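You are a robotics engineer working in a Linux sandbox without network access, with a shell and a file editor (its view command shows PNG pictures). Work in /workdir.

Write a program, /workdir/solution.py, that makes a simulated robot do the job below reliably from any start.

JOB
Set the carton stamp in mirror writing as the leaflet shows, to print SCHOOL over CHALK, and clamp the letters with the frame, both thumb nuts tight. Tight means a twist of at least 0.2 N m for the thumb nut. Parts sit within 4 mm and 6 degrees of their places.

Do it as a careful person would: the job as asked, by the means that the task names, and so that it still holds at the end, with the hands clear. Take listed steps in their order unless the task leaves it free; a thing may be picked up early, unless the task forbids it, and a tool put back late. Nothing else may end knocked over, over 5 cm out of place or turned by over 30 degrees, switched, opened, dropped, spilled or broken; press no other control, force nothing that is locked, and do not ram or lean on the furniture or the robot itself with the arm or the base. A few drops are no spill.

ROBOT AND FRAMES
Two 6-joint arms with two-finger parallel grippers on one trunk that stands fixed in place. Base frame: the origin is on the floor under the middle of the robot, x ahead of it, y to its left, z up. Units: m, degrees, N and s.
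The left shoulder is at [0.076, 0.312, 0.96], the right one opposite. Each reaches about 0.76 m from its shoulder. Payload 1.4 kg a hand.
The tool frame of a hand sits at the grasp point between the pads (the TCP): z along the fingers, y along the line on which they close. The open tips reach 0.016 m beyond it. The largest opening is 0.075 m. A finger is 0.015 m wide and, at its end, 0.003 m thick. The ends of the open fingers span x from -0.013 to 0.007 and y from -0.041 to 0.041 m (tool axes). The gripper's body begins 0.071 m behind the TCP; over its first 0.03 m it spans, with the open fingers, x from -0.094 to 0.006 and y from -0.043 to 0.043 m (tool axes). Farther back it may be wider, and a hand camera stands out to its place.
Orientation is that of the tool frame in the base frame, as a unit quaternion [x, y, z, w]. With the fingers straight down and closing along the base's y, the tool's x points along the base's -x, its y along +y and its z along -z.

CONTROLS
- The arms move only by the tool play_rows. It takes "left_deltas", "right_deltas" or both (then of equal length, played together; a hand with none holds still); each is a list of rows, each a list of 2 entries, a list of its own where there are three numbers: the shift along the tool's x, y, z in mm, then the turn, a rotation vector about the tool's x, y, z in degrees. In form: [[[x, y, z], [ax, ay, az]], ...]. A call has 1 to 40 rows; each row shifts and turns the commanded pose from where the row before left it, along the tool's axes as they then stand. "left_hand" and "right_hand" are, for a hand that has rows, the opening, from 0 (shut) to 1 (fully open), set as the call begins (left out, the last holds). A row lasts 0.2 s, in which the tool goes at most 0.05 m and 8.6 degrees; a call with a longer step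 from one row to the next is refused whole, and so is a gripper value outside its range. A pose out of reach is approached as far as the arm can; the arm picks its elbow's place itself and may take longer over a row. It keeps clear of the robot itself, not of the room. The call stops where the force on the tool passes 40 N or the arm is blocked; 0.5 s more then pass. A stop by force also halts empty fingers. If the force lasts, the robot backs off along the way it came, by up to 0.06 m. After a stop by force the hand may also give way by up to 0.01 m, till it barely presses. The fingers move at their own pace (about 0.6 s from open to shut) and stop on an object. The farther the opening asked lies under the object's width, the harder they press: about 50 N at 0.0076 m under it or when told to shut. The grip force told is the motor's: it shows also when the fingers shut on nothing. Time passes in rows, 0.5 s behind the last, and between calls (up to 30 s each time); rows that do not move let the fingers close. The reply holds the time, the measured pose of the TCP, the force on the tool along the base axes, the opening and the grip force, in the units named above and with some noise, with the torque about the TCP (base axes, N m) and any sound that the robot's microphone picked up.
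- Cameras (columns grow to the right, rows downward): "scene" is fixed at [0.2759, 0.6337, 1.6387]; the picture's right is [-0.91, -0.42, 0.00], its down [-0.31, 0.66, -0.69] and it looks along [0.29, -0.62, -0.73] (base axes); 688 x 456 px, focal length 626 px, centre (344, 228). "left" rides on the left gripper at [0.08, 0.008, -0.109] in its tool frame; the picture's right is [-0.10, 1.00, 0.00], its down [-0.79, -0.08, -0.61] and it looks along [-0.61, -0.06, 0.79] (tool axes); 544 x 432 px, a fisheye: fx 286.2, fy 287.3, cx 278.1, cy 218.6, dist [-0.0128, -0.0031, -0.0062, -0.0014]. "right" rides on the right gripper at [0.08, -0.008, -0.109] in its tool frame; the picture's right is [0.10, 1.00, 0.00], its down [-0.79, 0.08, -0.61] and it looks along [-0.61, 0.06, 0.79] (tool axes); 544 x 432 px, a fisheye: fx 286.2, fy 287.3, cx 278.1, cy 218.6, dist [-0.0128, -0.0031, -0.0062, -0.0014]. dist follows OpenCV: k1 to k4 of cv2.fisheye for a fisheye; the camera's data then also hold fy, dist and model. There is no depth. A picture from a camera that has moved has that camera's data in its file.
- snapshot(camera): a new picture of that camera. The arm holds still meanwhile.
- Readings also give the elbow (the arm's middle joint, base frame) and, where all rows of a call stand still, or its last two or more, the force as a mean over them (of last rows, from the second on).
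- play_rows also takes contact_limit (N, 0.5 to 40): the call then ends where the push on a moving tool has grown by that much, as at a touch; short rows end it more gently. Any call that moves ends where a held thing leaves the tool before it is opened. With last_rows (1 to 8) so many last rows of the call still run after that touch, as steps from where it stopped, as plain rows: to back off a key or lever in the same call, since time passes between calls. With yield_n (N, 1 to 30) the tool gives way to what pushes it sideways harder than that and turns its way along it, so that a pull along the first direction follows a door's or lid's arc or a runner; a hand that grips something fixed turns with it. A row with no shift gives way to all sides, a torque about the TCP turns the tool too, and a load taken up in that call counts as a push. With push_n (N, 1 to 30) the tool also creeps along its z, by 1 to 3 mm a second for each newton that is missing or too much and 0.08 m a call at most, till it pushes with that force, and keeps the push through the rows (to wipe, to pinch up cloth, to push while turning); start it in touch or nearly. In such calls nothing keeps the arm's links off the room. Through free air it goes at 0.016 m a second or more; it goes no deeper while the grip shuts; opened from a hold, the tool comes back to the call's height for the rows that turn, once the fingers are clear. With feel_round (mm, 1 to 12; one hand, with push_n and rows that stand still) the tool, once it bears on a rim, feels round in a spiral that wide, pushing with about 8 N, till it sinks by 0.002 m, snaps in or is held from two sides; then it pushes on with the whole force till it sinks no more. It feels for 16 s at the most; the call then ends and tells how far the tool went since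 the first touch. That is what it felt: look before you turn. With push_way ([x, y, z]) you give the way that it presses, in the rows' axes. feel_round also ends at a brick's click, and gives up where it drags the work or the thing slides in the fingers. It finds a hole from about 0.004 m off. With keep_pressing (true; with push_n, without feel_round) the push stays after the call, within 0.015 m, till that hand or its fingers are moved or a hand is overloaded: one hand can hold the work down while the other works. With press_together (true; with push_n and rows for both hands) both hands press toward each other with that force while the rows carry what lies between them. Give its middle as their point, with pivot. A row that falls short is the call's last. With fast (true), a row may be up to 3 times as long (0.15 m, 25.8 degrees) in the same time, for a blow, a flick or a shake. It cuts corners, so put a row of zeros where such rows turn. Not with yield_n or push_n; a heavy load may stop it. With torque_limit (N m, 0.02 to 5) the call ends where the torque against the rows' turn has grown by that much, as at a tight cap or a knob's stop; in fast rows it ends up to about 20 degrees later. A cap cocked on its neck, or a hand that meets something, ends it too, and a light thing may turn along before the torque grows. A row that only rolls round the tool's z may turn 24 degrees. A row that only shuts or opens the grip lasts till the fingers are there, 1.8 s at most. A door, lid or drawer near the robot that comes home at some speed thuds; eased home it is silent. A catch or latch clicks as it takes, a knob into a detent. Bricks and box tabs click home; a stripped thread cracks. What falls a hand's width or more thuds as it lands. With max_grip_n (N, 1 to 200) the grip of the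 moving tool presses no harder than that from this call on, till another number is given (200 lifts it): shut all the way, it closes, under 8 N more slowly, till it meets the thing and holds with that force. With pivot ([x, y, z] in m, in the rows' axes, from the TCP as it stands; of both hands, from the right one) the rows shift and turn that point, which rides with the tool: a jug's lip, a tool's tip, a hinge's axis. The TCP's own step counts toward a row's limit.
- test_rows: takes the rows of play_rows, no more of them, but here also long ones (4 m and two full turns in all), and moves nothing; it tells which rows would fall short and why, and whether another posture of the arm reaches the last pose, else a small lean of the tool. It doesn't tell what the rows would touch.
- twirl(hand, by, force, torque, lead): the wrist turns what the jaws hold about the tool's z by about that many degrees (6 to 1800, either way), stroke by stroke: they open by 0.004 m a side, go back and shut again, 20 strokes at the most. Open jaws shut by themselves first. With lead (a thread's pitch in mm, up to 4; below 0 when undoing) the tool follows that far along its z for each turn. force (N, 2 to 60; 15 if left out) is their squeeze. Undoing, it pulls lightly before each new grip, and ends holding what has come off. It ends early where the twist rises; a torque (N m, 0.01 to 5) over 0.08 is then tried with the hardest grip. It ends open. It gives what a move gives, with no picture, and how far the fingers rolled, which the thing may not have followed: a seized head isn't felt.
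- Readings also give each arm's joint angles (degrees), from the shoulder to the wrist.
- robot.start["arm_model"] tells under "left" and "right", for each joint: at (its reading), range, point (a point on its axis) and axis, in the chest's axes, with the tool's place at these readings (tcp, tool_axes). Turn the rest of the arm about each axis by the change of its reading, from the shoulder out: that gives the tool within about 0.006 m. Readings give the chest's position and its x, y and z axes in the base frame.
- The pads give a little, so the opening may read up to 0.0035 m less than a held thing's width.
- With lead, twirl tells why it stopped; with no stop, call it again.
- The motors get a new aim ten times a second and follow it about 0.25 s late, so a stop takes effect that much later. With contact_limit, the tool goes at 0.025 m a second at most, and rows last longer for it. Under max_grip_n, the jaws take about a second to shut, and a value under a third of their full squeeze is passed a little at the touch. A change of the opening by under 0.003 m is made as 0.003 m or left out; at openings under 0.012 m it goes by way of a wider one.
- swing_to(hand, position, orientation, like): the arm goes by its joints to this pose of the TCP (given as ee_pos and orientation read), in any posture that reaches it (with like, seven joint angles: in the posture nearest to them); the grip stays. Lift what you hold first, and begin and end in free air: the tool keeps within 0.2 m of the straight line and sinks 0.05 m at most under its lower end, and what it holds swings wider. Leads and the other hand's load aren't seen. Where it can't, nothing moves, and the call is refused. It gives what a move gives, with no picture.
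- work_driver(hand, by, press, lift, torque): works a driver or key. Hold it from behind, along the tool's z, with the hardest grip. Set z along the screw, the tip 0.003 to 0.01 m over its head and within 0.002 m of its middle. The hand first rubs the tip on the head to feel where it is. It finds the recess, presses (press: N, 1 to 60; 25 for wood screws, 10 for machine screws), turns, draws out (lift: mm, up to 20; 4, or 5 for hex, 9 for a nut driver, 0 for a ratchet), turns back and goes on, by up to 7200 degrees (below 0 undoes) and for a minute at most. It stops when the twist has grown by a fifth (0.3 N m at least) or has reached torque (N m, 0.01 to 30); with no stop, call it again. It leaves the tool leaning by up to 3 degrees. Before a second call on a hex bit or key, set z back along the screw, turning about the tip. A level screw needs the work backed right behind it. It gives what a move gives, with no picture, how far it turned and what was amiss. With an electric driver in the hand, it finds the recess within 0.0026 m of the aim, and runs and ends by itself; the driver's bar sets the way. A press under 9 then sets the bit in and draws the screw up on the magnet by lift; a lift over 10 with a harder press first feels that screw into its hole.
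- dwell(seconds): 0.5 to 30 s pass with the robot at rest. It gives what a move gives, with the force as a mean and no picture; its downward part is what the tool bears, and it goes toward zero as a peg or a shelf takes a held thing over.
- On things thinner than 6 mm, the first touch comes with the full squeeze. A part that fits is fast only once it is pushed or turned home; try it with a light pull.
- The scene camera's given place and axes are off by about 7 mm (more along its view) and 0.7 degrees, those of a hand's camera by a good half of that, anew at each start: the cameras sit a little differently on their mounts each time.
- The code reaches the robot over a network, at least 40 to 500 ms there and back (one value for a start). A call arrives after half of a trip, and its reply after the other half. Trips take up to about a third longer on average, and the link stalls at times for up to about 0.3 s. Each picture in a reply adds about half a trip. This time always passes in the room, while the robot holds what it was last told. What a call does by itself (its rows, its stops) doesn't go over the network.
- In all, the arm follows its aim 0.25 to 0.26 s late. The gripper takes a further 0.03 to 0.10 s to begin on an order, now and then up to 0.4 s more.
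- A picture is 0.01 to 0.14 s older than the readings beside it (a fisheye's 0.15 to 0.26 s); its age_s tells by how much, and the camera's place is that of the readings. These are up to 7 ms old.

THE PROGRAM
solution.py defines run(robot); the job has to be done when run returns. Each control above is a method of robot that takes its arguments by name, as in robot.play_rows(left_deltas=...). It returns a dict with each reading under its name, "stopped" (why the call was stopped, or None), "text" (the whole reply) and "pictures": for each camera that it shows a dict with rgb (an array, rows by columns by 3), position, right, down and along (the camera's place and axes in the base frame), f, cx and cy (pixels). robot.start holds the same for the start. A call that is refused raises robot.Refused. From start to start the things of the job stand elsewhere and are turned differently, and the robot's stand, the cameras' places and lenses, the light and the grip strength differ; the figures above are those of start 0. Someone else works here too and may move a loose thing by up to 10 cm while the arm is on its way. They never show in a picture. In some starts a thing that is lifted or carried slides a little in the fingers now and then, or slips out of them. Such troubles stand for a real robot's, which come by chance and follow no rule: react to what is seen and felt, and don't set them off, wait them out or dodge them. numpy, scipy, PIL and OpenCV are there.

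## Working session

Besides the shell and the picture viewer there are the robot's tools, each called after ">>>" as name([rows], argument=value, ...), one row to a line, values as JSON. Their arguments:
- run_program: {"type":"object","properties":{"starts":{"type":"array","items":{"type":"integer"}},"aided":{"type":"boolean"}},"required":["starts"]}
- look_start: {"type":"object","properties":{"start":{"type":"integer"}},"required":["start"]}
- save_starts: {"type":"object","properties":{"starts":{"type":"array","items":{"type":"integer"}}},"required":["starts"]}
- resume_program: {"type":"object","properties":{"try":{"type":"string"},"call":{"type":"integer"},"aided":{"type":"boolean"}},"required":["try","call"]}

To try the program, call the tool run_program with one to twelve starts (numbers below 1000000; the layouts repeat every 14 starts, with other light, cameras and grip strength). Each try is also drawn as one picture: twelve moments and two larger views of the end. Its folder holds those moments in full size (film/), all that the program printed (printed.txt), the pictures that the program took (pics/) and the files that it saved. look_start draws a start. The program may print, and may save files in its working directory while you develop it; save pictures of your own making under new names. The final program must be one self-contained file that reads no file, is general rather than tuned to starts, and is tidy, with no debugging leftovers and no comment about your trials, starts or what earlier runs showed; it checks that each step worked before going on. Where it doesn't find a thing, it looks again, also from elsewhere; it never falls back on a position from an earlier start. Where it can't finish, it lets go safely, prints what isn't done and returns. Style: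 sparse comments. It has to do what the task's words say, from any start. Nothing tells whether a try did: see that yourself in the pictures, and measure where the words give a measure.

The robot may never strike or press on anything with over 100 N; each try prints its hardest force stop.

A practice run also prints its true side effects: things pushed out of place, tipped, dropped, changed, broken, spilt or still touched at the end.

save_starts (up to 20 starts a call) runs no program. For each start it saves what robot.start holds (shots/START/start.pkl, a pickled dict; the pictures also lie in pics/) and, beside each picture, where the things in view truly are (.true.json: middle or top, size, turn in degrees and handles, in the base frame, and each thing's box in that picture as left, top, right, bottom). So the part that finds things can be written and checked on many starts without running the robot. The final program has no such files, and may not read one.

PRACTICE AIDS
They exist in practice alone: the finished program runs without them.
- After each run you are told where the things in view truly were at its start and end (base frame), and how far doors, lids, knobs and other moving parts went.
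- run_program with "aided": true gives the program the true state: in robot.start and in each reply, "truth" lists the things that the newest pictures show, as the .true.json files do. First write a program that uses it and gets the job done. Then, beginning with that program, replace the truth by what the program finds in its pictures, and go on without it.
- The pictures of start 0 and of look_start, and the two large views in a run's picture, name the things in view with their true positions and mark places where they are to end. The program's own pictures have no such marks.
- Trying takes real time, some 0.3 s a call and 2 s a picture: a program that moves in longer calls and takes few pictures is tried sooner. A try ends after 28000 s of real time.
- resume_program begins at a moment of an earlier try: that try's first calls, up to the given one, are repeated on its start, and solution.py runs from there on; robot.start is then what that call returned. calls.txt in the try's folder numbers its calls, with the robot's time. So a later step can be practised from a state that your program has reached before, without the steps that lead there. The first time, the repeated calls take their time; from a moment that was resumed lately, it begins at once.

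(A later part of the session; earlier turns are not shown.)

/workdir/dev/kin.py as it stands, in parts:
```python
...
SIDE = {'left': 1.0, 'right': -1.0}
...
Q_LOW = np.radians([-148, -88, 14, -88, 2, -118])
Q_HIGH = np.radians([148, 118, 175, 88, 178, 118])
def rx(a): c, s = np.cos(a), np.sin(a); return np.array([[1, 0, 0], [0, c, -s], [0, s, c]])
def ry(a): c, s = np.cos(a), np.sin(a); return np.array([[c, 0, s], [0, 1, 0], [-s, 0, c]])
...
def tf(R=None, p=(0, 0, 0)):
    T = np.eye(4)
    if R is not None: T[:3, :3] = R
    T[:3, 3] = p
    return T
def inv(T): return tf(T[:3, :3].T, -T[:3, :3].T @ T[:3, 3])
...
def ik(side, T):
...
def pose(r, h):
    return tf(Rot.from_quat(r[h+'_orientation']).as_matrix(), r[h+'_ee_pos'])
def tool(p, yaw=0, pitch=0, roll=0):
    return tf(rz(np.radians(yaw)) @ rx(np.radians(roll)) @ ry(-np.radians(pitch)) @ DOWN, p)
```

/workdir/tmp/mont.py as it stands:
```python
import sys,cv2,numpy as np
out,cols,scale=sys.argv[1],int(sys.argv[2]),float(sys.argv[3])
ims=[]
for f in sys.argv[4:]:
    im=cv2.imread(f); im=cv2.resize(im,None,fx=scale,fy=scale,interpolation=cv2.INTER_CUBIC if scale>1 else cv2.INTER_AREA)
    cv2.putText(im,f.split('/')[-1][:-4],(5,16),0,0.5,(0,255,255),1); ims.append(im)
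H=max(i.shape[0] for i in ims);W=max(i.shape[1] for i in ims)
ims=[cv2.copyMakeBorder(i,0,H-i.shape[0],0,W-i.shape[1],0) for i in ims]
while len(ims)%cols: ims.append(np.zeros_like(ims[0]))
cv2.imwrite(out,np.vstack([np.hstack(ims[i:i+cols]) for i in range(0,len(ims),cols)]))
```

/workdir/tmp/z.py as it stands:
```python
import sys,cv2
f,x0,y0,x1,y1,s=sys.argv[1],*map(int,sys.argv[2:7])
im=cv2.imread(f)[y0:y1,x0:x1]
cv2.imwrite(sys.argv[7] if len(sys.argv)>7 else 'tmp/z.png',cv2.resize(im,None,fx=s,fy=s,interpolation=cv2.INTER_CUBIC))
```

```bash
cd /workdir; P=runs/005_start2/pics; ls $P/*right.png | wc -l; python3 tmp/mont.py tmp/a.png 4 0.9 $(ls $P/*right.png | sed -n 2,21p); cat runs/005_start2/printed.txt | head -24
```

```text
21
right goal [ 0.45 -0.37  0.95] err mm [-3.4 -1.   0.8] dq [-0.181 -0.701  0.816 -0.059  0.097 -0.327] None [-5.5, 1.0, -2.4] 0.0751 2.4
right goal [ 0.55 -0.37  0.9 ] err mm [ 1.1 -4.2  4. ] dq [-0.307 -0.028 -0.866  0.497  0.361 -0.307] None [2.3, -1.9, 0.3] 0.0751 4.6
right goal [ 0.55 -0.37  0.83] err mm [ 0.1 -1.7  6.5] dq [-0.261 -0.598 -0.362  0.716 -0.2   -0.135] None [-0.6, 0.1, 1.5] 0.0751 6.7
right goal [ 0.55 -0.27  0.86] err mm [ -5.2   1.2 -11.3] dq [-0.007  0.652  1.385 -0.564 -0.407  0.012] None [-0.3, -0.3, -1.6] 0.0751 8.9
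right goal [ 0.58 -0.17  0.9 ] err mm [ 0.2 -2.7  5.9] dq [-0.37  -1.129  0.885 -0.495 -0.526 -0.631] None [-5.5, -1.5, -1.6] 0.0751 11.1
right goal [ 0.58 -0.17  0.85] err mm [-0.3 -2.1  8.2] dq [-0.37  -1.235  0.439  0.157 -0.526 -0.431] None [1.7, -0.3, 0.9] 0.0751 12.9
right goal [ 0.59 -0.17  0.84] err mm [-1.2 -1.3 -6.2] dq [-0.207  0.793 -0.283  0.337 -0.494  0.005] None [4.3, 0.6, -0.9] 0.0751 14.9
right goal [ 0.57 -0.17  0.87] err mm [-1.   0.9  3.1] dq [ 0.248 -0.873  0.991 -0.545  0.354  0.163] None [-5.0, -0.5, -0.3] 0.0751 17.5
right goal [ 0.55 -0.22  0.85] err mm [-0.4 -1.2 -5.7] dq [-0.011  0.652  0.109 -0.334  0.475  0.232] None [3.2, 0.2, 0.1] 0.0751 20.1
right goal [ 0.55 -0.23  0.85] err mm [-1.1 -0.5  3.3] dq [ 0.085 -1.098  1.22  -0.539  0.457  0.034] None [-3.0, 0.5, -0.2] 0.0751 22.7
right goal [ 0.55 -0.17  0.85] err mm [ 1.2 -5.3  3. ] dq [-0.405 -0.495  0.212  0.191  0.49  -0.484] None [-0.8, -0.4, 0.2] 0.0751 24.6
right goal [ 0.53 -0.22  0.85] err mm [-0.3 -2.3 -5.8] dq [-0.363  0.707  0.149 -0.166 -0.198 -0.334] None [4.1, 0.2, -0.8] 0.0751 27.0
right goal [ 0.52 -0.27  0.85] err mm [-1.4  2.4 -5.2] dq [ 0.335  0.495  0.377 -0.476 -0.118  0.469] None [3.8, 1.7, -1.0] 0.0751 29.4
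right goal [ 0.42 -0.17  0.86] err mm [-1.3 -1.1 -3.9] dq [-0.296  0.488  0.242 -0.13  -0.5   -0.396] None [2.7, 1.5, -0.4] 0.0751 32.0
right goal [ 0.42 -0.12  0.83] err mm [ 3.1 -1.3  4.5] dq [-0.176 -0.494 -0.334  0.318  0.388 -0.344] None [0.0, -0.7, 1.1] 0.0751 33.8
right goal [ 0.45 -0.17  0.86] err mm [-2.1  1.5 -0.9] dq [ 0.192 -0.229  0.633 -0.276 -0.383 -0.449] None [-2.8, 0.3, -0.4] 0.0751 36.8
right goal [ 0.47 -0.17  0.86] err mm [-1.6  2.9  1.7] dq [ 0.471 -0.655  0.656 -0.531 -0.015 -0.285] None [-4.2, -0.3, -0.4] 0.0751 39.8
right goal [ 0.47 -0.17  0.84] err mm [-0.7 -1.3 -5.3] dq [-0.206  0.883 -0.181  0.139 -0.359 -0.144] None [2.2, 1.2, -0.1] 0.0751 42.0
right goal [ 0.52 -0.17  0.86] err mm [-2.2  1.4  1.1] dq [ 0.188 -0.816  1.095 -0.712 -0.056 -0.202] None [-6.5, -2.4, 0.0] 0.0751 44.6
right goal [ 0.55 -0.29  0.85] err mm [-2.8  1.   3.1] dq [ 0.154 -1.159  1.468 -0.749  0.045 -0.239] None [-4.0, -0.6, 0.1] 0.0751 47.1
right goal [ 0.45 -0.37  0.95] err mm [-1.7  0.  -9.4] dq [ 0.119  0.499  1.416 -1.059  0.497  0.373] None [1.8, -0.7, -1.2] 0.0751 49.7
right goal [ 0.241 -0.487  0.992] err mm [ 4.2 -1.2 -2.9] dq [ 0.173  1.172 -0.573 -0.319 -0.281  0.26 ] None [1.3, -0.7, 0.5] 0.0751 52.2
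unreachable [0.45 0.03 0.95] [-33.726  55.942  27.695  88.02   84.467 -33.322] 0.003809992072139612
unreachable [0.55 0.03 0.9 ] [-29.642  70.143  13.761  78.542  80.261 -28.135] -0.019189354591737318
```

View /workdir/tmp/a.png

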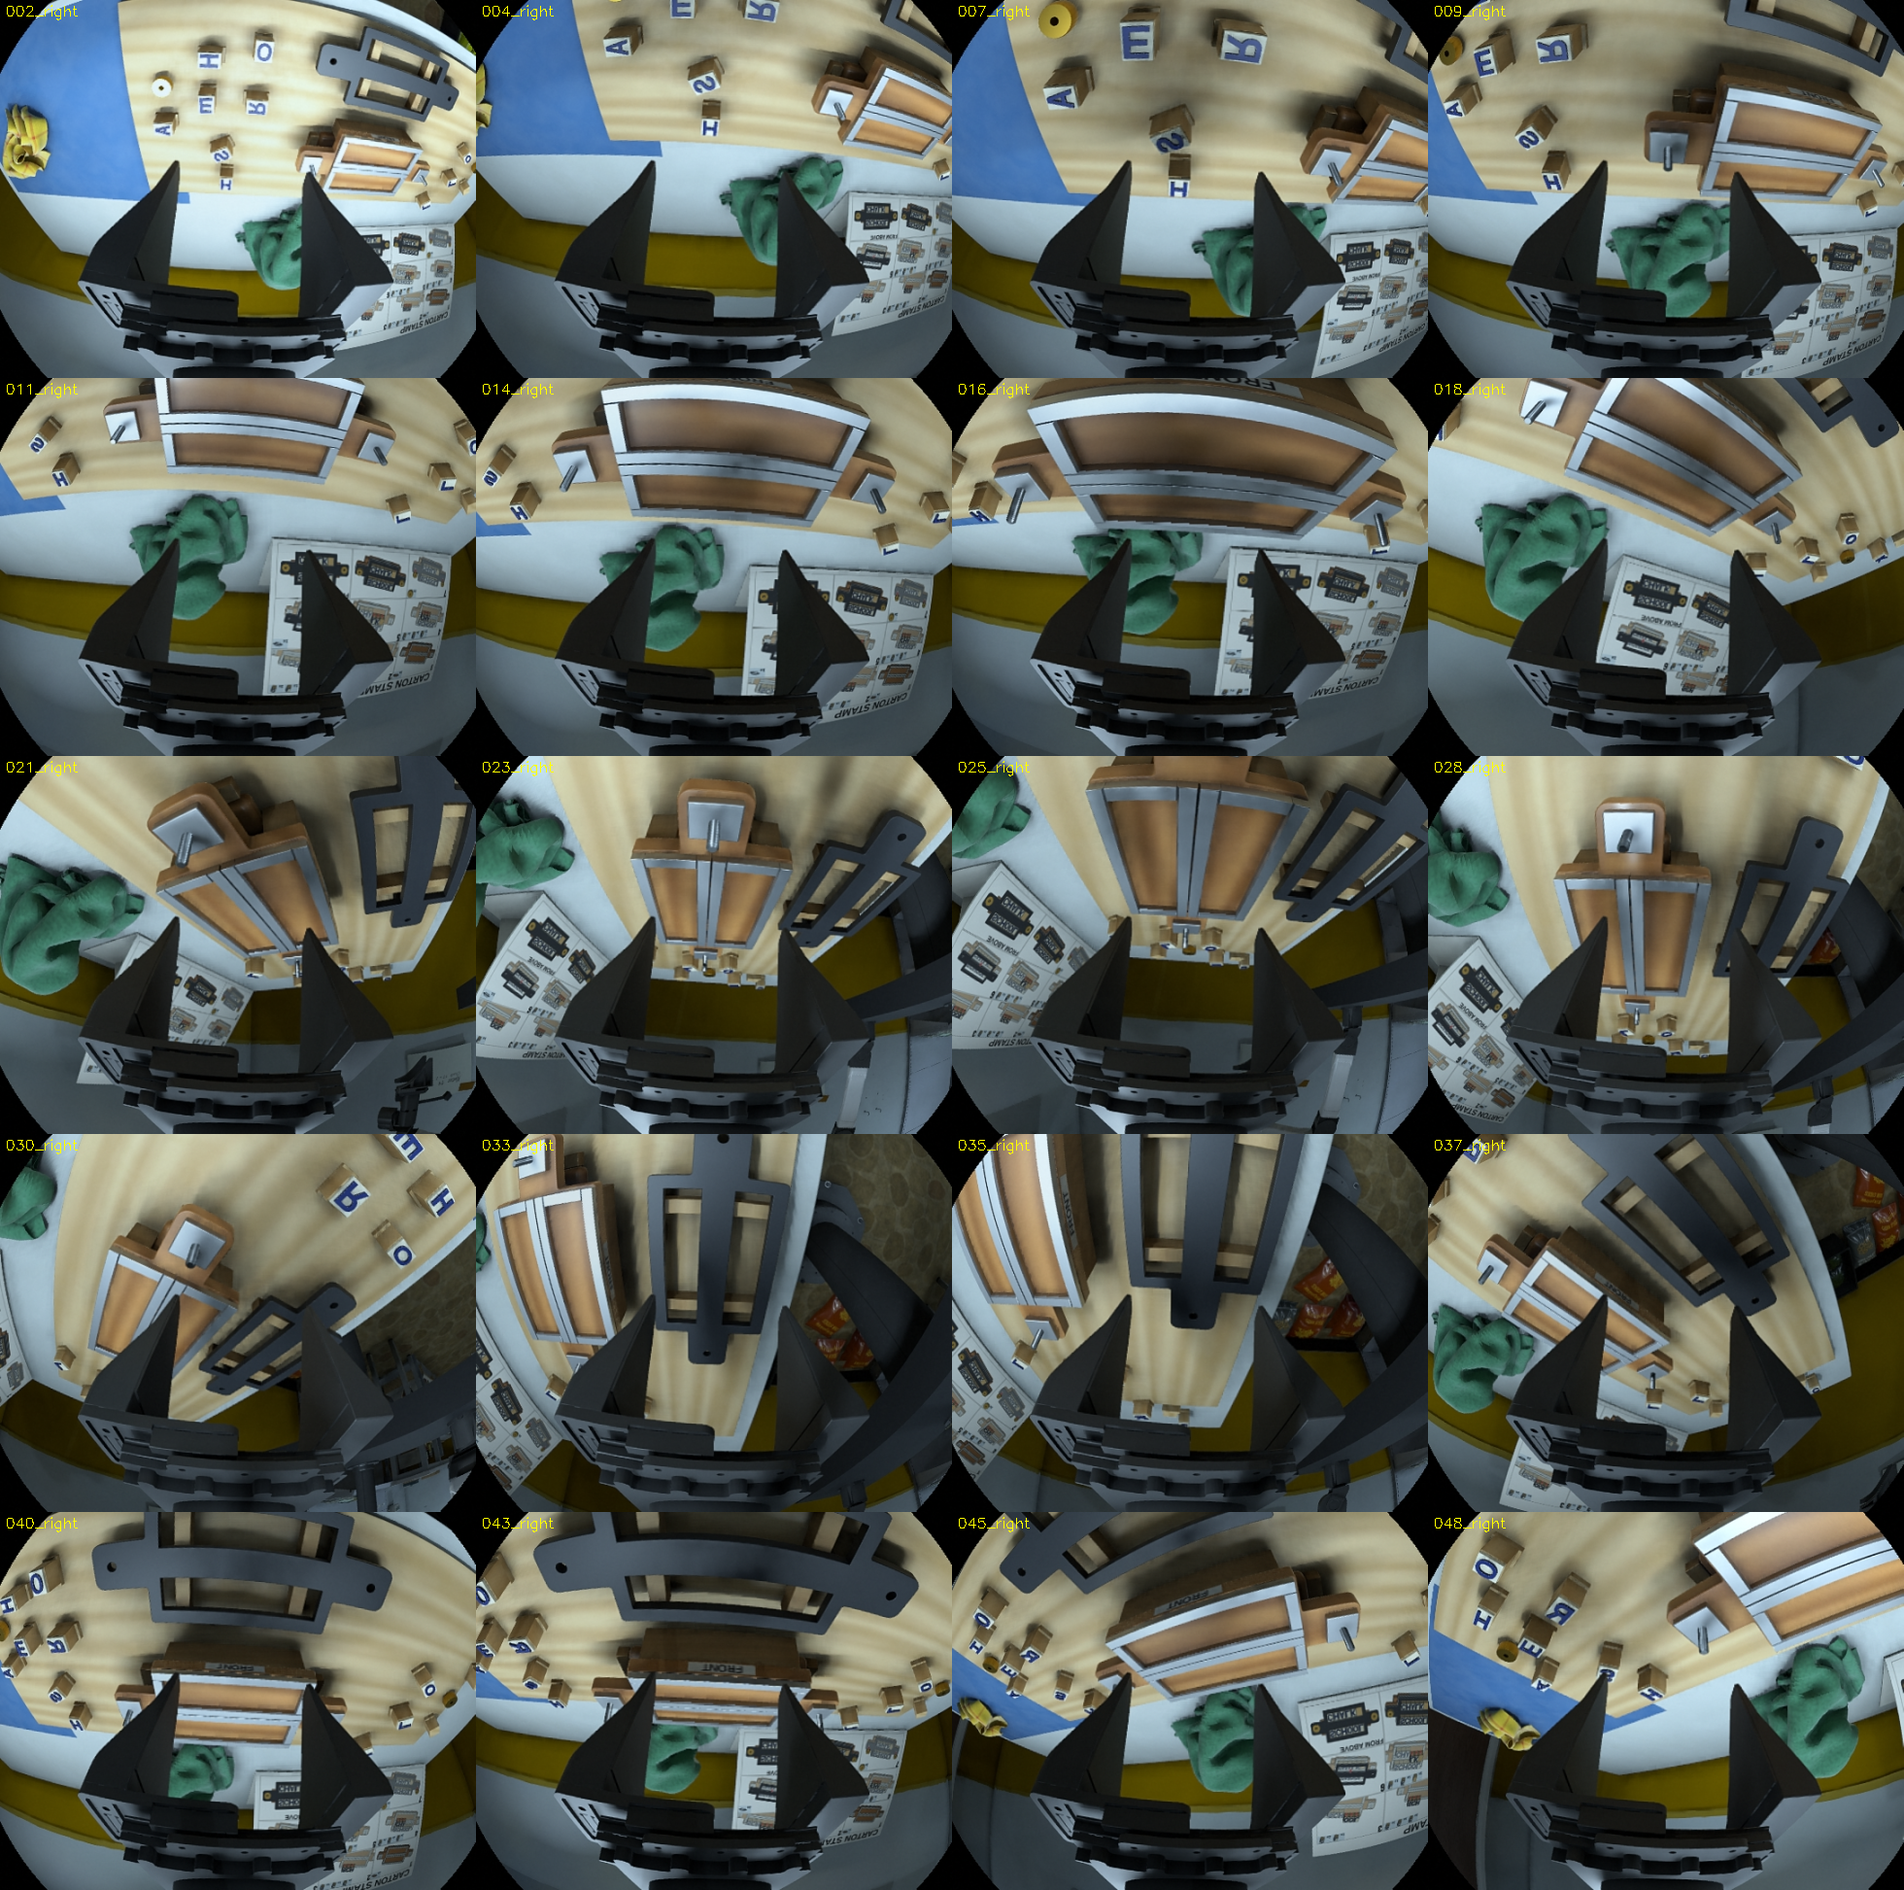

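```bash
cd /workdir; P=runs/005_start2/pics; python3 tmp/z.py $P/016_right.png 30 0 544 210 4 tmp/a.png; python3 tmp/z.py $P/028_right.png 160 30 480 320 5 tmp/b.png;  python3 tmp/z.py $P/043_right.png 50 0 520 260 4 tmp/c.png
```

```text
(no output)
```

View /workdir/tmp/a.png

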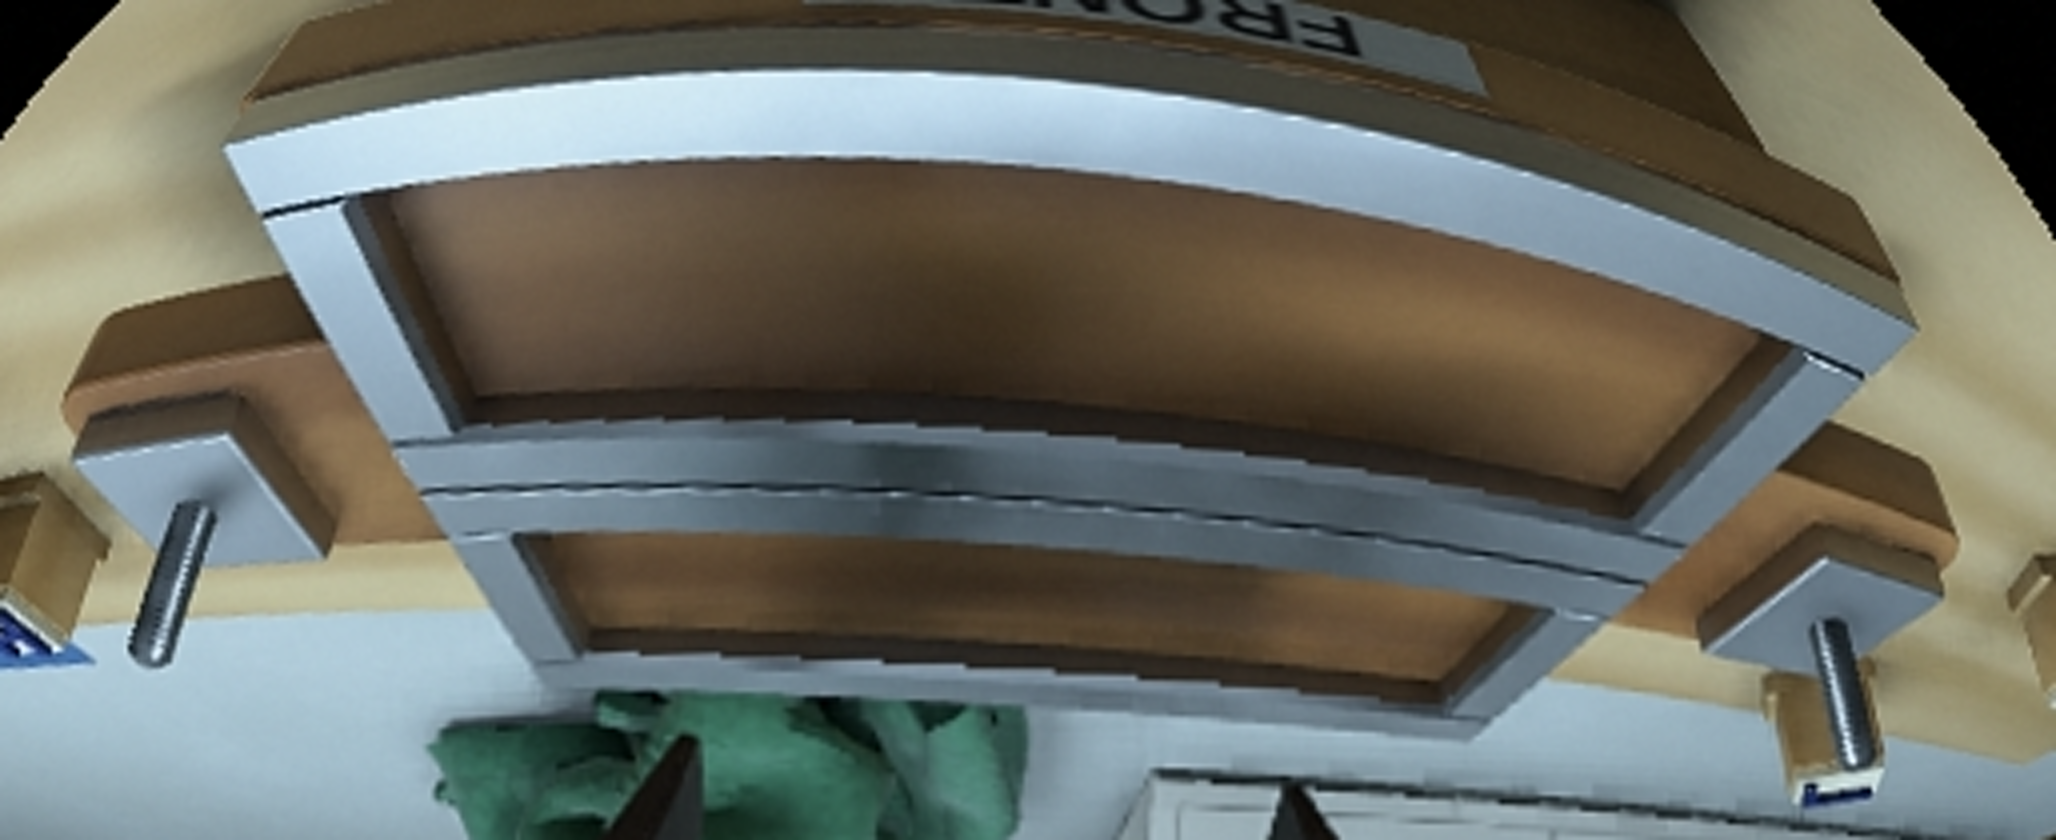

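View /workdir/tmp/b.png

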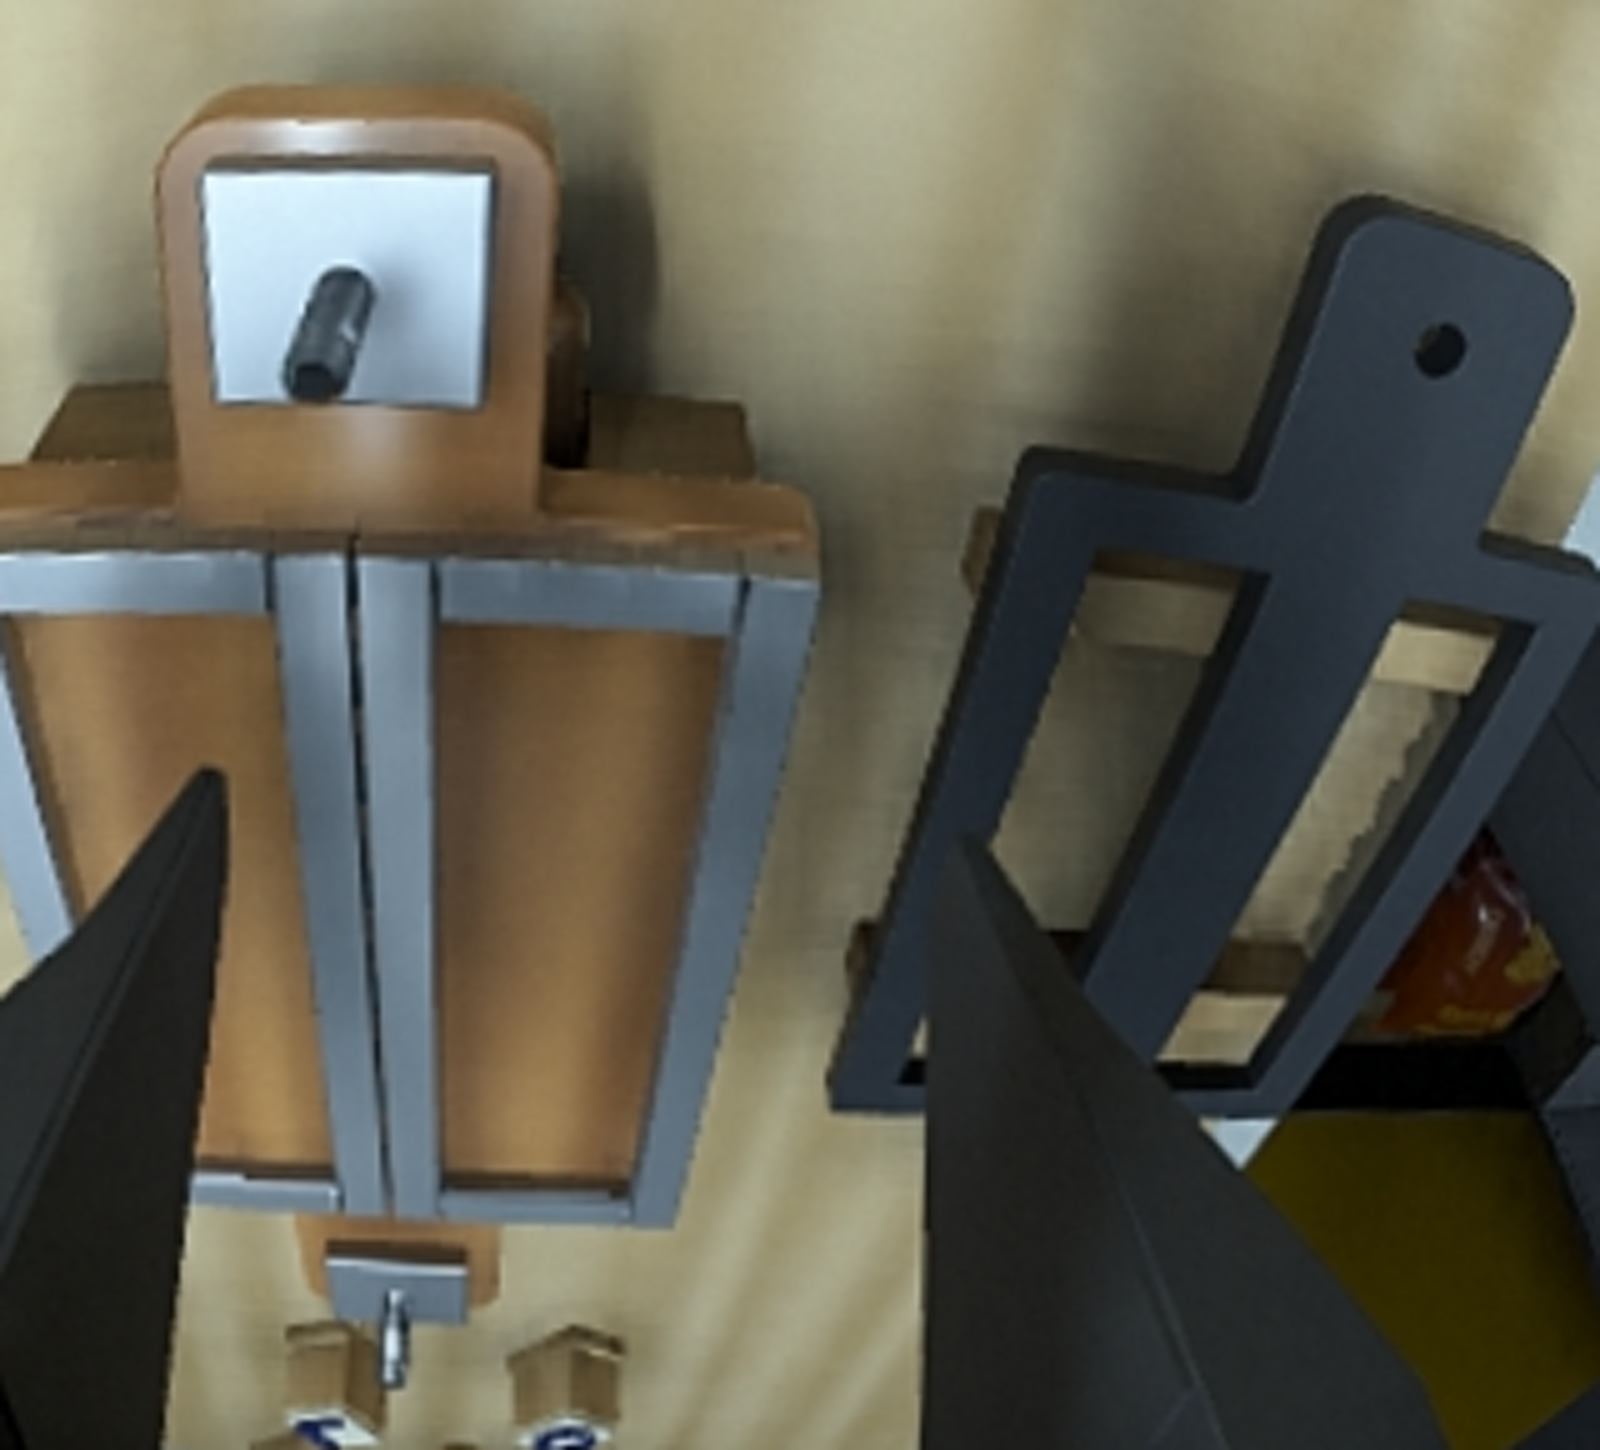

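View /workdir/tmp/c.png

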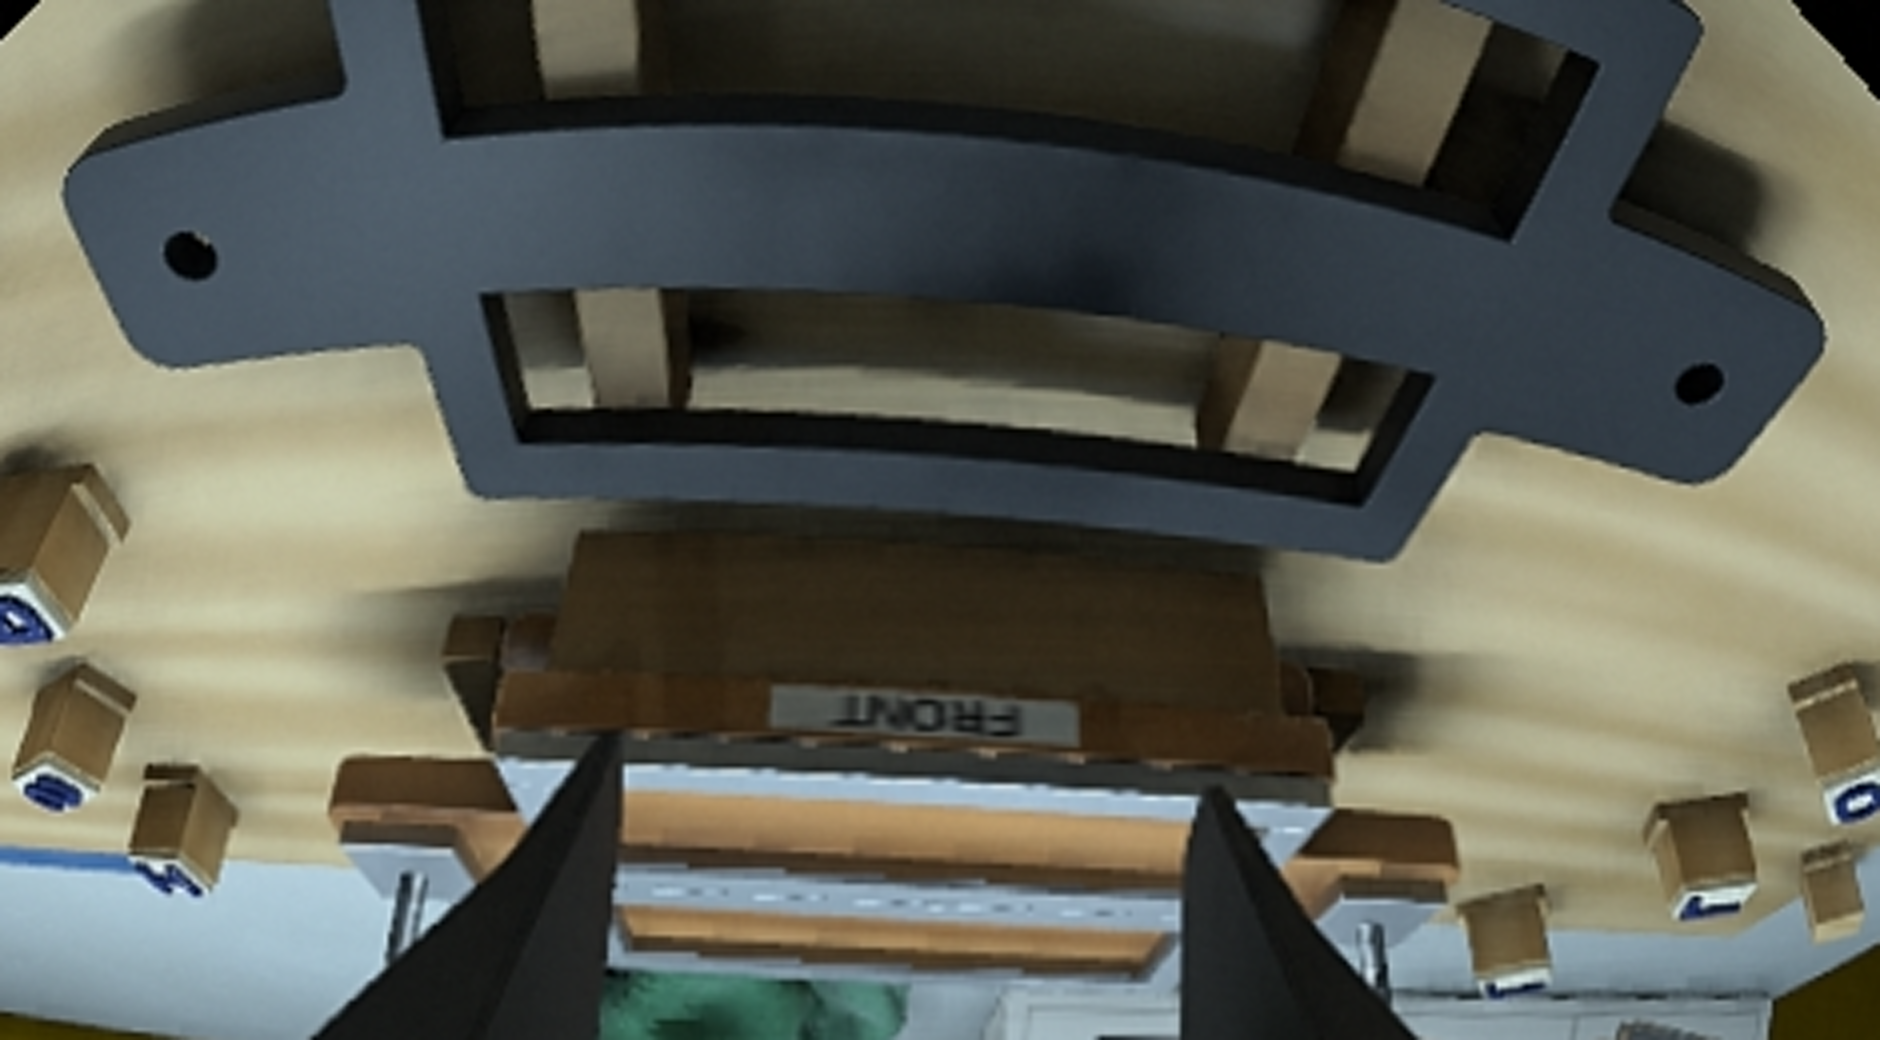

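```bash
cd /workdir/dev; cat > cam.py <<'E'
import numpy as np, cv2
from kin import *
class View:
    def __init__(s, pic):
        s.rgb = pic['rgb']; s.f = np.array([pic['f'], pic.get('fy', pic['f'])]); s.c = np.array([pic['cx'], pic['cy']])
        s.k = np.array(pic['dist']) if pic.get('model') == 'fisheye' else None
        u, _, v = np.linalg.svd(np.array([pic['right'], pic['down'], pic['along']]).T)
        s.T0 = tf(u @ v, pic['position']); s.T = s.T0.copy()
    def pix(s, P):
        if s.k is None: return P[..., :2] / P[..., 2:] * s.f + s.c
        r = np.hypot(P[..., 0], P[..., 1]) + 1e-12; t = np.arctan2(r, P[..., 2]); t2 = t * t; k = s.k
        d = t * (1 + t2 * (k[0] + t2 * (k[1] + t2 * (k[2] + t2 * k[3]))))
        return P[..., :2] * (d / r)[..., None] * s.f + s.c
    def project(s, P, T=None):
        T = s.T if T is None else T
        return s.pix((np.asarray(P) - T[:3, 3]) @ T[:3, :3])
    def rays(s, uv):
        m = (np.asarray(uv, float) - s.c) / s.f
        if s.k is None:
            d = np.concatenate([m, np.ones_like(m[..., :1])], -1); return d / np.linalg.norm(d, axis=-1, keepdims=True)
        d = np.hypot(m[..., 0], m[..., 1]) + 1e-12; t = d.copy(); k = s.k
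        for _ in range(5):
            t2 = t * t; t = d / (1 + t2 * (k[0] + t2 * (k[1] + t2 * (k[2] + t2 * k[3]))))
        return np.concatenate([m * (np.sin(t) / d)[..., None], np.cos(t)[..., None]], -1)
def nudge(T, d):
    return tf(Rot.from_rotvec(d[3:]).as_matrix() @ T[:3, :3], T[:3, 3] + d[:3])
E
cat > ba0.py <<'E'
from cam import *
import pickle
from scipy.optimize import least_squares
np.set_printoptions(precision=2,suppress=True,linewidth=150)
log=pickle.load(open('../runs/005_start2/log.pkl','rb'))
G0=dict(hx=530,zr=800,Lx=50,Ly=70,x1=8,x2=42,ly=62,zf=795,ys=98,ph=15,zp=800,zs=825,f1=10,f2=38,fl=62,fy=98)
def pts(g):
    g=type('G',(),g); 
    H=lambda x,y,z:(g.hx+x,-170+y,z); F=lambda x,y:(420+x,-170+y,775)
    a=[(H(-g.Lx,-g.Ly,g.zr),226,148),(H(-g.Lx,g.Ly,g.zr),1916,324),(H(g.Lx,g.Ly,g.zr),1475,742),(H(-g.x2,-g.ly,g.zr),342,203),(H(-g.x2,g.ly,g.zr),1806,350),(H(-g.x1,g.ly,g.zr),1637,533),(H(-g.x1,-g.ly,g.zr),455,433),(H(g.x1,-g.ly,g.zr),510,533),(H(g.x1,g.ly,g.zr),1553,608),(H(g.x2,g.ly,g.zr),1445,716),(H(g.x2,-g.ly,g.zr),580,658),(H(-g.x1,-g.ly,g.zf),476,397),(H(-g.x1,g.ly,g.zf),1625,490),
    (H(-g.ph,-g.ys-g.ph,g.zp),75,460),(H(-g.ph,-g.ys+g.ph,g.zp),230,432),(H(g.ph,-g.ys+g.ph,g.zp),327,556),(H(-g.ph,g.ys-g.ph,g.zp),1826,558),(H(-g.ph,g.ys+g.ph,g.zp),1942,594),(H(g.ph,g.ys-g.ph,g.zp),1700,652),(H(0,-g.ys,g.zs),148,655),(H(0,g.ys,g.zs),1858,758)]
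    b=[(H(-g.Lx,-g.Ly,g.zr),816,583),(H(-g.Lx,g.Ly,g.zr),674,1226),(H(-g.x2,-g.ly,g.zr),734,634),(H(-g.x1,-g.ly,g.zr),440,623),(H(-g.x1,g.ly,g.zr),440,1190),(H(-g.x2,g.ly,g.zr),633,1197),(H(g.x1,-g.ly,g.zr),272,615),(H(g.x2,-g.ly,g.zr),8,616),
    (H(g.ph,-g.ys-g.ph,g.zp),200,173),(H(-g.ph,-g.ys-g.ph,g.zp),492,175),(H(g.ph,-g.ys+g.ph,g.zp),218,402),(H(-g.ph,-g.ys+g.ph,g.zp),480,407),(H(g.ph,g.ys-g.ph,g.zp),328,1258),(H(-g.ph,g.ys-g.ph,g.zp),467,1265),(H(-g.ph,g.ys+g.ph,g.zp),467,1322),(H(0,-g.ys,g.zs),313,380),(H(0,g.ys,g.zs),393,1382),
    (F(0,-g.fy),1441,351),(F(g.f2,-g.fl),1097,547),(F(g.f1,-g.fl),1270,573),(F(-g.f1,-g.fl),1407,597),(F(-g.f2,-g.fl),1536,625),(F(-g.f2,g.fl),1251,1089),(F(g.f2,g.fl),895,1085)]
    c=[(F(0,-g.fy),191,255),(F(0,g.fy),1699,383),(F(-g.f1,-g.fl),443,140),(F(-g.f1,g.fl),1512,243),(F(-g.f2,g.fl),1598,63),(F(g.f1,-g.fl),480,294),(F(g.f1,g.fl),1436,375),(F(g.f2,g.fl),1362,507),(F(g.f2,-g.fl),520,443),(H(-g.Lx,-g.Ly,g.zr),496,757),(H(-g.Lx,g.Ly,g.zr),1331,806),(H(-g.ph,-g.ys-g.ph,g.zp),340,843),(H(-g.ph,-g.ys+g.ph,g.zp),455,849),(H(-g.ph,g.ys-g.ph,g.zp),1338,897),(H(-g.ph,g.ys+g.ph,g.zp),1447,900),(F(0,-118),110,290),(F(0,118),1785,405)]
    return a,b,c
V=[View(log[i]['pic']) for i in (6,11,17)]; Z=[(30,0,4),(160,30,5),(50,0,4)]
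def res(x):
    g=dict(zip(G0,x[18:])); out=[]
    for i,(v,z,L) in enumerate(zip(V,Z,pts(g))):
        P=np.array([l[0] for l in L])/1000; uv=(np.array([l[1:] for l in L])+.5)/z[2]-.5+z[:2]
        e=(v.project(P,nudge(v.T0,x[6*i:6*i+6]))-uv)
        if i==2: e[-2:,1]*=0.1
        out.append(e.ravel())
    return np.concatenate(out)
r=least_squares(res,np.r_[np.zeros(18),list(G0.values())],x_scale=np.r_[np.ones(18)*.001,np.ones(len(G0))])
print(r.fun.std(),dict(zip(G0,r.x[18:].round(1).tolist())))
for i,k in enumerate((6,11,17)):
    T=nudge(V[i].T0,r.x[6*i:6*i+6]); Tt=pose(log[k]['read'],'right')
    print(r.x[6*i:6*i+3]*1000,np.degrees(r.x[6*i+3:6*i+6]),'tcp',((T@inv(V[i].T0)@Tt)-Tt)[:3,3]*1000)
E
python3 ba0.py
```

```text
0.5981446693344018 {'hx': 555.5, 'zr': 802.6, 'Lx': 51.0, 'Ly': 70.0, 'x1': 9.5, 'x2': 42.5, 'ly': 61.6, 'zf': 797.4, 'ys': 101.5, 'ph': 13.1, 'zp': 802.5, 'zs': 821.8, 'f1': 12.1, 'f2': 40.1, 'fl': 62.0, 'fy': 101.7}
[ 0.   -2.97 -4.03] [ 1.22  0.64 -0.63] tcp [-0.37 -3.53 -5.32]
[-1.6  -8.39 -6.01] [ 1.37  0.79 -1.39] tcp [-0.48 -5.97 -3.54]
[-2.13 -0.99 -3.33] [ 0.94  0.07 -0.95] tcp [-2.07 -2.09 -3.35]
```

```bash
cd /workdir/dev; python3 - <<'E'
from kin import *
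for fx,fy in [(0.47,-0.02),(0.47,-0.12),(0.47,-0.17),(0.42,-0.02),(0.42,-0.07),(0.42,-0.12),(0.42,-0.17),(0.37,-0.02),(0.37,-0.12)]:
  print('layout',fx,fy)
  for row in (0.026,-0.026):
    for dy in (-0.05,0.05):
      s=''
      for h in ('right','left'):
        for a in (0,15,30,45):
          best=None
          for b in range(0,60):
            for yaw in (90,-90):
              # lean a toward +y for right
              R=ry(-np.radians(b))@rx(np.radians(a)*-SIDE[h])@tool((0,0,0),yaw)[:3,:3]
              q,m=ik(h,tf(R,(fx+.135+row,fy+dy,0.826)))
              if m>0.008 and (q>Q_LOW).all() and (q<Q_HIGH).all(): best=(b,yaw);break
            if best:break
          s+=f' {h[0]}{a}:{best[0] if best else "--"}'
      print('   ',row,dy,s)
  for dy in (-0.102,0.102):
    s=''
    for h in ('right','left'):
      p=np.array((fx+.135,fy+dy,0.83)); az=np.degrees(np.arctan2(p[1]-0.3*SIDE[h],p[0]-0.06))
      for b in range(0,70):
        q,m=ik(h,tool(p,az,b))
        if m>0.008: break
      s+=f' {h} {b}'
    print('    nut',dy,s)
E
```

```text
layout 0.47 -0.02
    0.026 -0.05  r0:21 r15:17 r30:15 r45:14 l0:42 l15:33 l30:28 l45:27
    0.026 0.05  r0:33 r15:27 r30:23 r45:21 l0:25 l15:20 l30:17 l45:16
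    -0.026 -0.05  r0:9 r15:4 r30:0 r45:0 l0:49 l15:30 l30:14 l45:12
    -0.026 0.05  r0:38 r15:13 r30:7 r45:0 l0:13 l15:7 l30:2 l45:0
    nut -0.102  right 24 left 53
    nut 0.102  right 46 left 27
layout 0.47 -0.12
    0.026 -0.05  r0:15 r15:13 r30:13 r45:12 l0:-- l15:57 l30:52 l45:52
    0.026 0.05  r0:21 r15:17 r30:15 r45:14 l0:42 l15:33 l30:28 l45:27
    -0.026 -0.05  r0:3 r15:0 r30:0 r45:0 l0:-- l15:50 l30:42 l45:32
    -0.026 0.05  r0:9 r15:4 r30:0 r45:0 l0:49 l15:30 l30:14 l45:12
    nut -0.102  right 19 left 69
    nut 0.102  right 34 left 38
layout 0.47 -0.17
    0.026 -0.05  r0:13 r15:13 r30:13 r45:14 l0:-- l15:-- l30:-- l45:--
    0.026 0.05  r0:17 r15:15 r30:14 r45:12 l0:52 l15:42 l30:37 l45:37
    -0.026 -0.05  r0:1 r15:0 r30:0 r45:0 l0:-- l15:56 l30:47 l45:45
    -0.026 0.05  r0:5 r15:1 r30:0 r45:0 l0:58 l15:43 l30:31 l45:21
    nut -0.102  right 18 left 69
    nut 0.102  right 29 left 44
layout 0.42 -0.02
    0.026 -0.05  r0:10 r15:4 r30:0 r45:0 l0:49 l15:29 l30:14 l45:13
    0.026 0.05  r0:38 r15:14 r30:7 r45:1 l0:14 l15:7 l30:2 l45:0
    -0.026 -0.05  r0:0 r15:0 r30:0 r45:0 l0:36 l15:21 l30:9 l45:0
    -0.026 0.05  r0:26 r15:13 r30:0 r45:0 l0:1 l15:0 l30:0 l45:0
    nut -0.102  right 13 left 43
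    nut 0.102  right 36 left 17
layout 0.42 -0.07
    0.026 -0.05  r0:6 r15:2 r30:0 r45:0 l0:58 l15:43 l30:32 l45:21
    0.026 0.05  r0:15 r15:8 r30:3 r45:0 l0:35 l15:12 l30:6 l45:0
    -0.026 -0.05  r0:0 r15:0 r30:0 r45:0 l0:53 l15:33 l30:19 l45:6
    -0.026 0.05  r0:3 r15:0 r30:0 r45:0 l0:24 l15:0 l30:0 l45:0
    nut -0.102  right 10 left 51
    nut 0.102  right 30 left 22
layout 0.42 -0.12
    0.026 -0.05  r0:3 r15:1 r30:0 r45:0 l0:-- l15:50 l30:41 l45:33
    0.026 0.05  r0:10 r15:4 r30:0 r45:0 l0:49 l15:29 l30:14 l45:13
    -0.026 -0.05  r0:0 r15:0 r30:0 r45:0 l0:-- l15:49 l30:31 l45:17
    -0.026 0.05  r0:0 r15:0 r30:0 r45:0 l0:36 l15:21 l30:9 l45:0
    nut -0.102  right 8 left 63
    nut 0.102  right 23 left 28
layout 0.42 -0.17
    0.026 -0.05  r0:2 r15:1 r30:1 r45:1 l0:-- l15:57 l30:47 l45:46
    0.026 0.05  r0:6 r15:2 r30:0 r45:0 l0:58 l15:43 l30:32 l45:21
    -0.026 -0.05  r0:0 r15:0 r30:0 r45:0 l0:-- l15:59 l30:49 l45:31
    -0.026 0.05  r0:0 r15:0 r30:0 r45:0 l0:53 l15:33 l30:19 l45:6
    nut -0.102  right 6 left 69
    nut 0.102  right 18 left 34
layout 0.37 -0.02
    0.026 -0.05  r0:0 r15:0 r30:0 r45:0 l0:37 l15:21 l30:10 l45:0
    0.026 0.05  r0:27 r15:14 r30:0 r45:0 l0:2 l15:0 l30:0 l45:0
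    -0.026 -0.05  r0:0 r15:0 r30:0 r45:0 l0:25 l15:10 l30:0 l45:0
    -0.026 0.05  r0:15 r15:2 r30:0 r45:0 l0:2 l15:0 l30:0 l45:0
    nut -0.102  right 2 left 34
    nut 0.102  right 27 left 6
layout 0.37 -0.12
    0.026 -0.05  r0:0 r15:0 r30:0 r45:0 l0:-- l15:50 l30:31 l45:17
    0.026 0.05  r0:0 r15:0 r30:0 r45:0 l0:37 l15:21 l30:10 l45:0
    -0.026 -0.05  r0:0 r15:0 r30:0 r45:0 l0:-- l15:37 l30:18 l45:2
    -0.026 0.05  r0:0 r15:0 r30:0 r45:0 l0:25 l15:10 l30:0 l45:0
    nut -0.102  right 0 left 52
    nut 0.102  right 14 left 18
```

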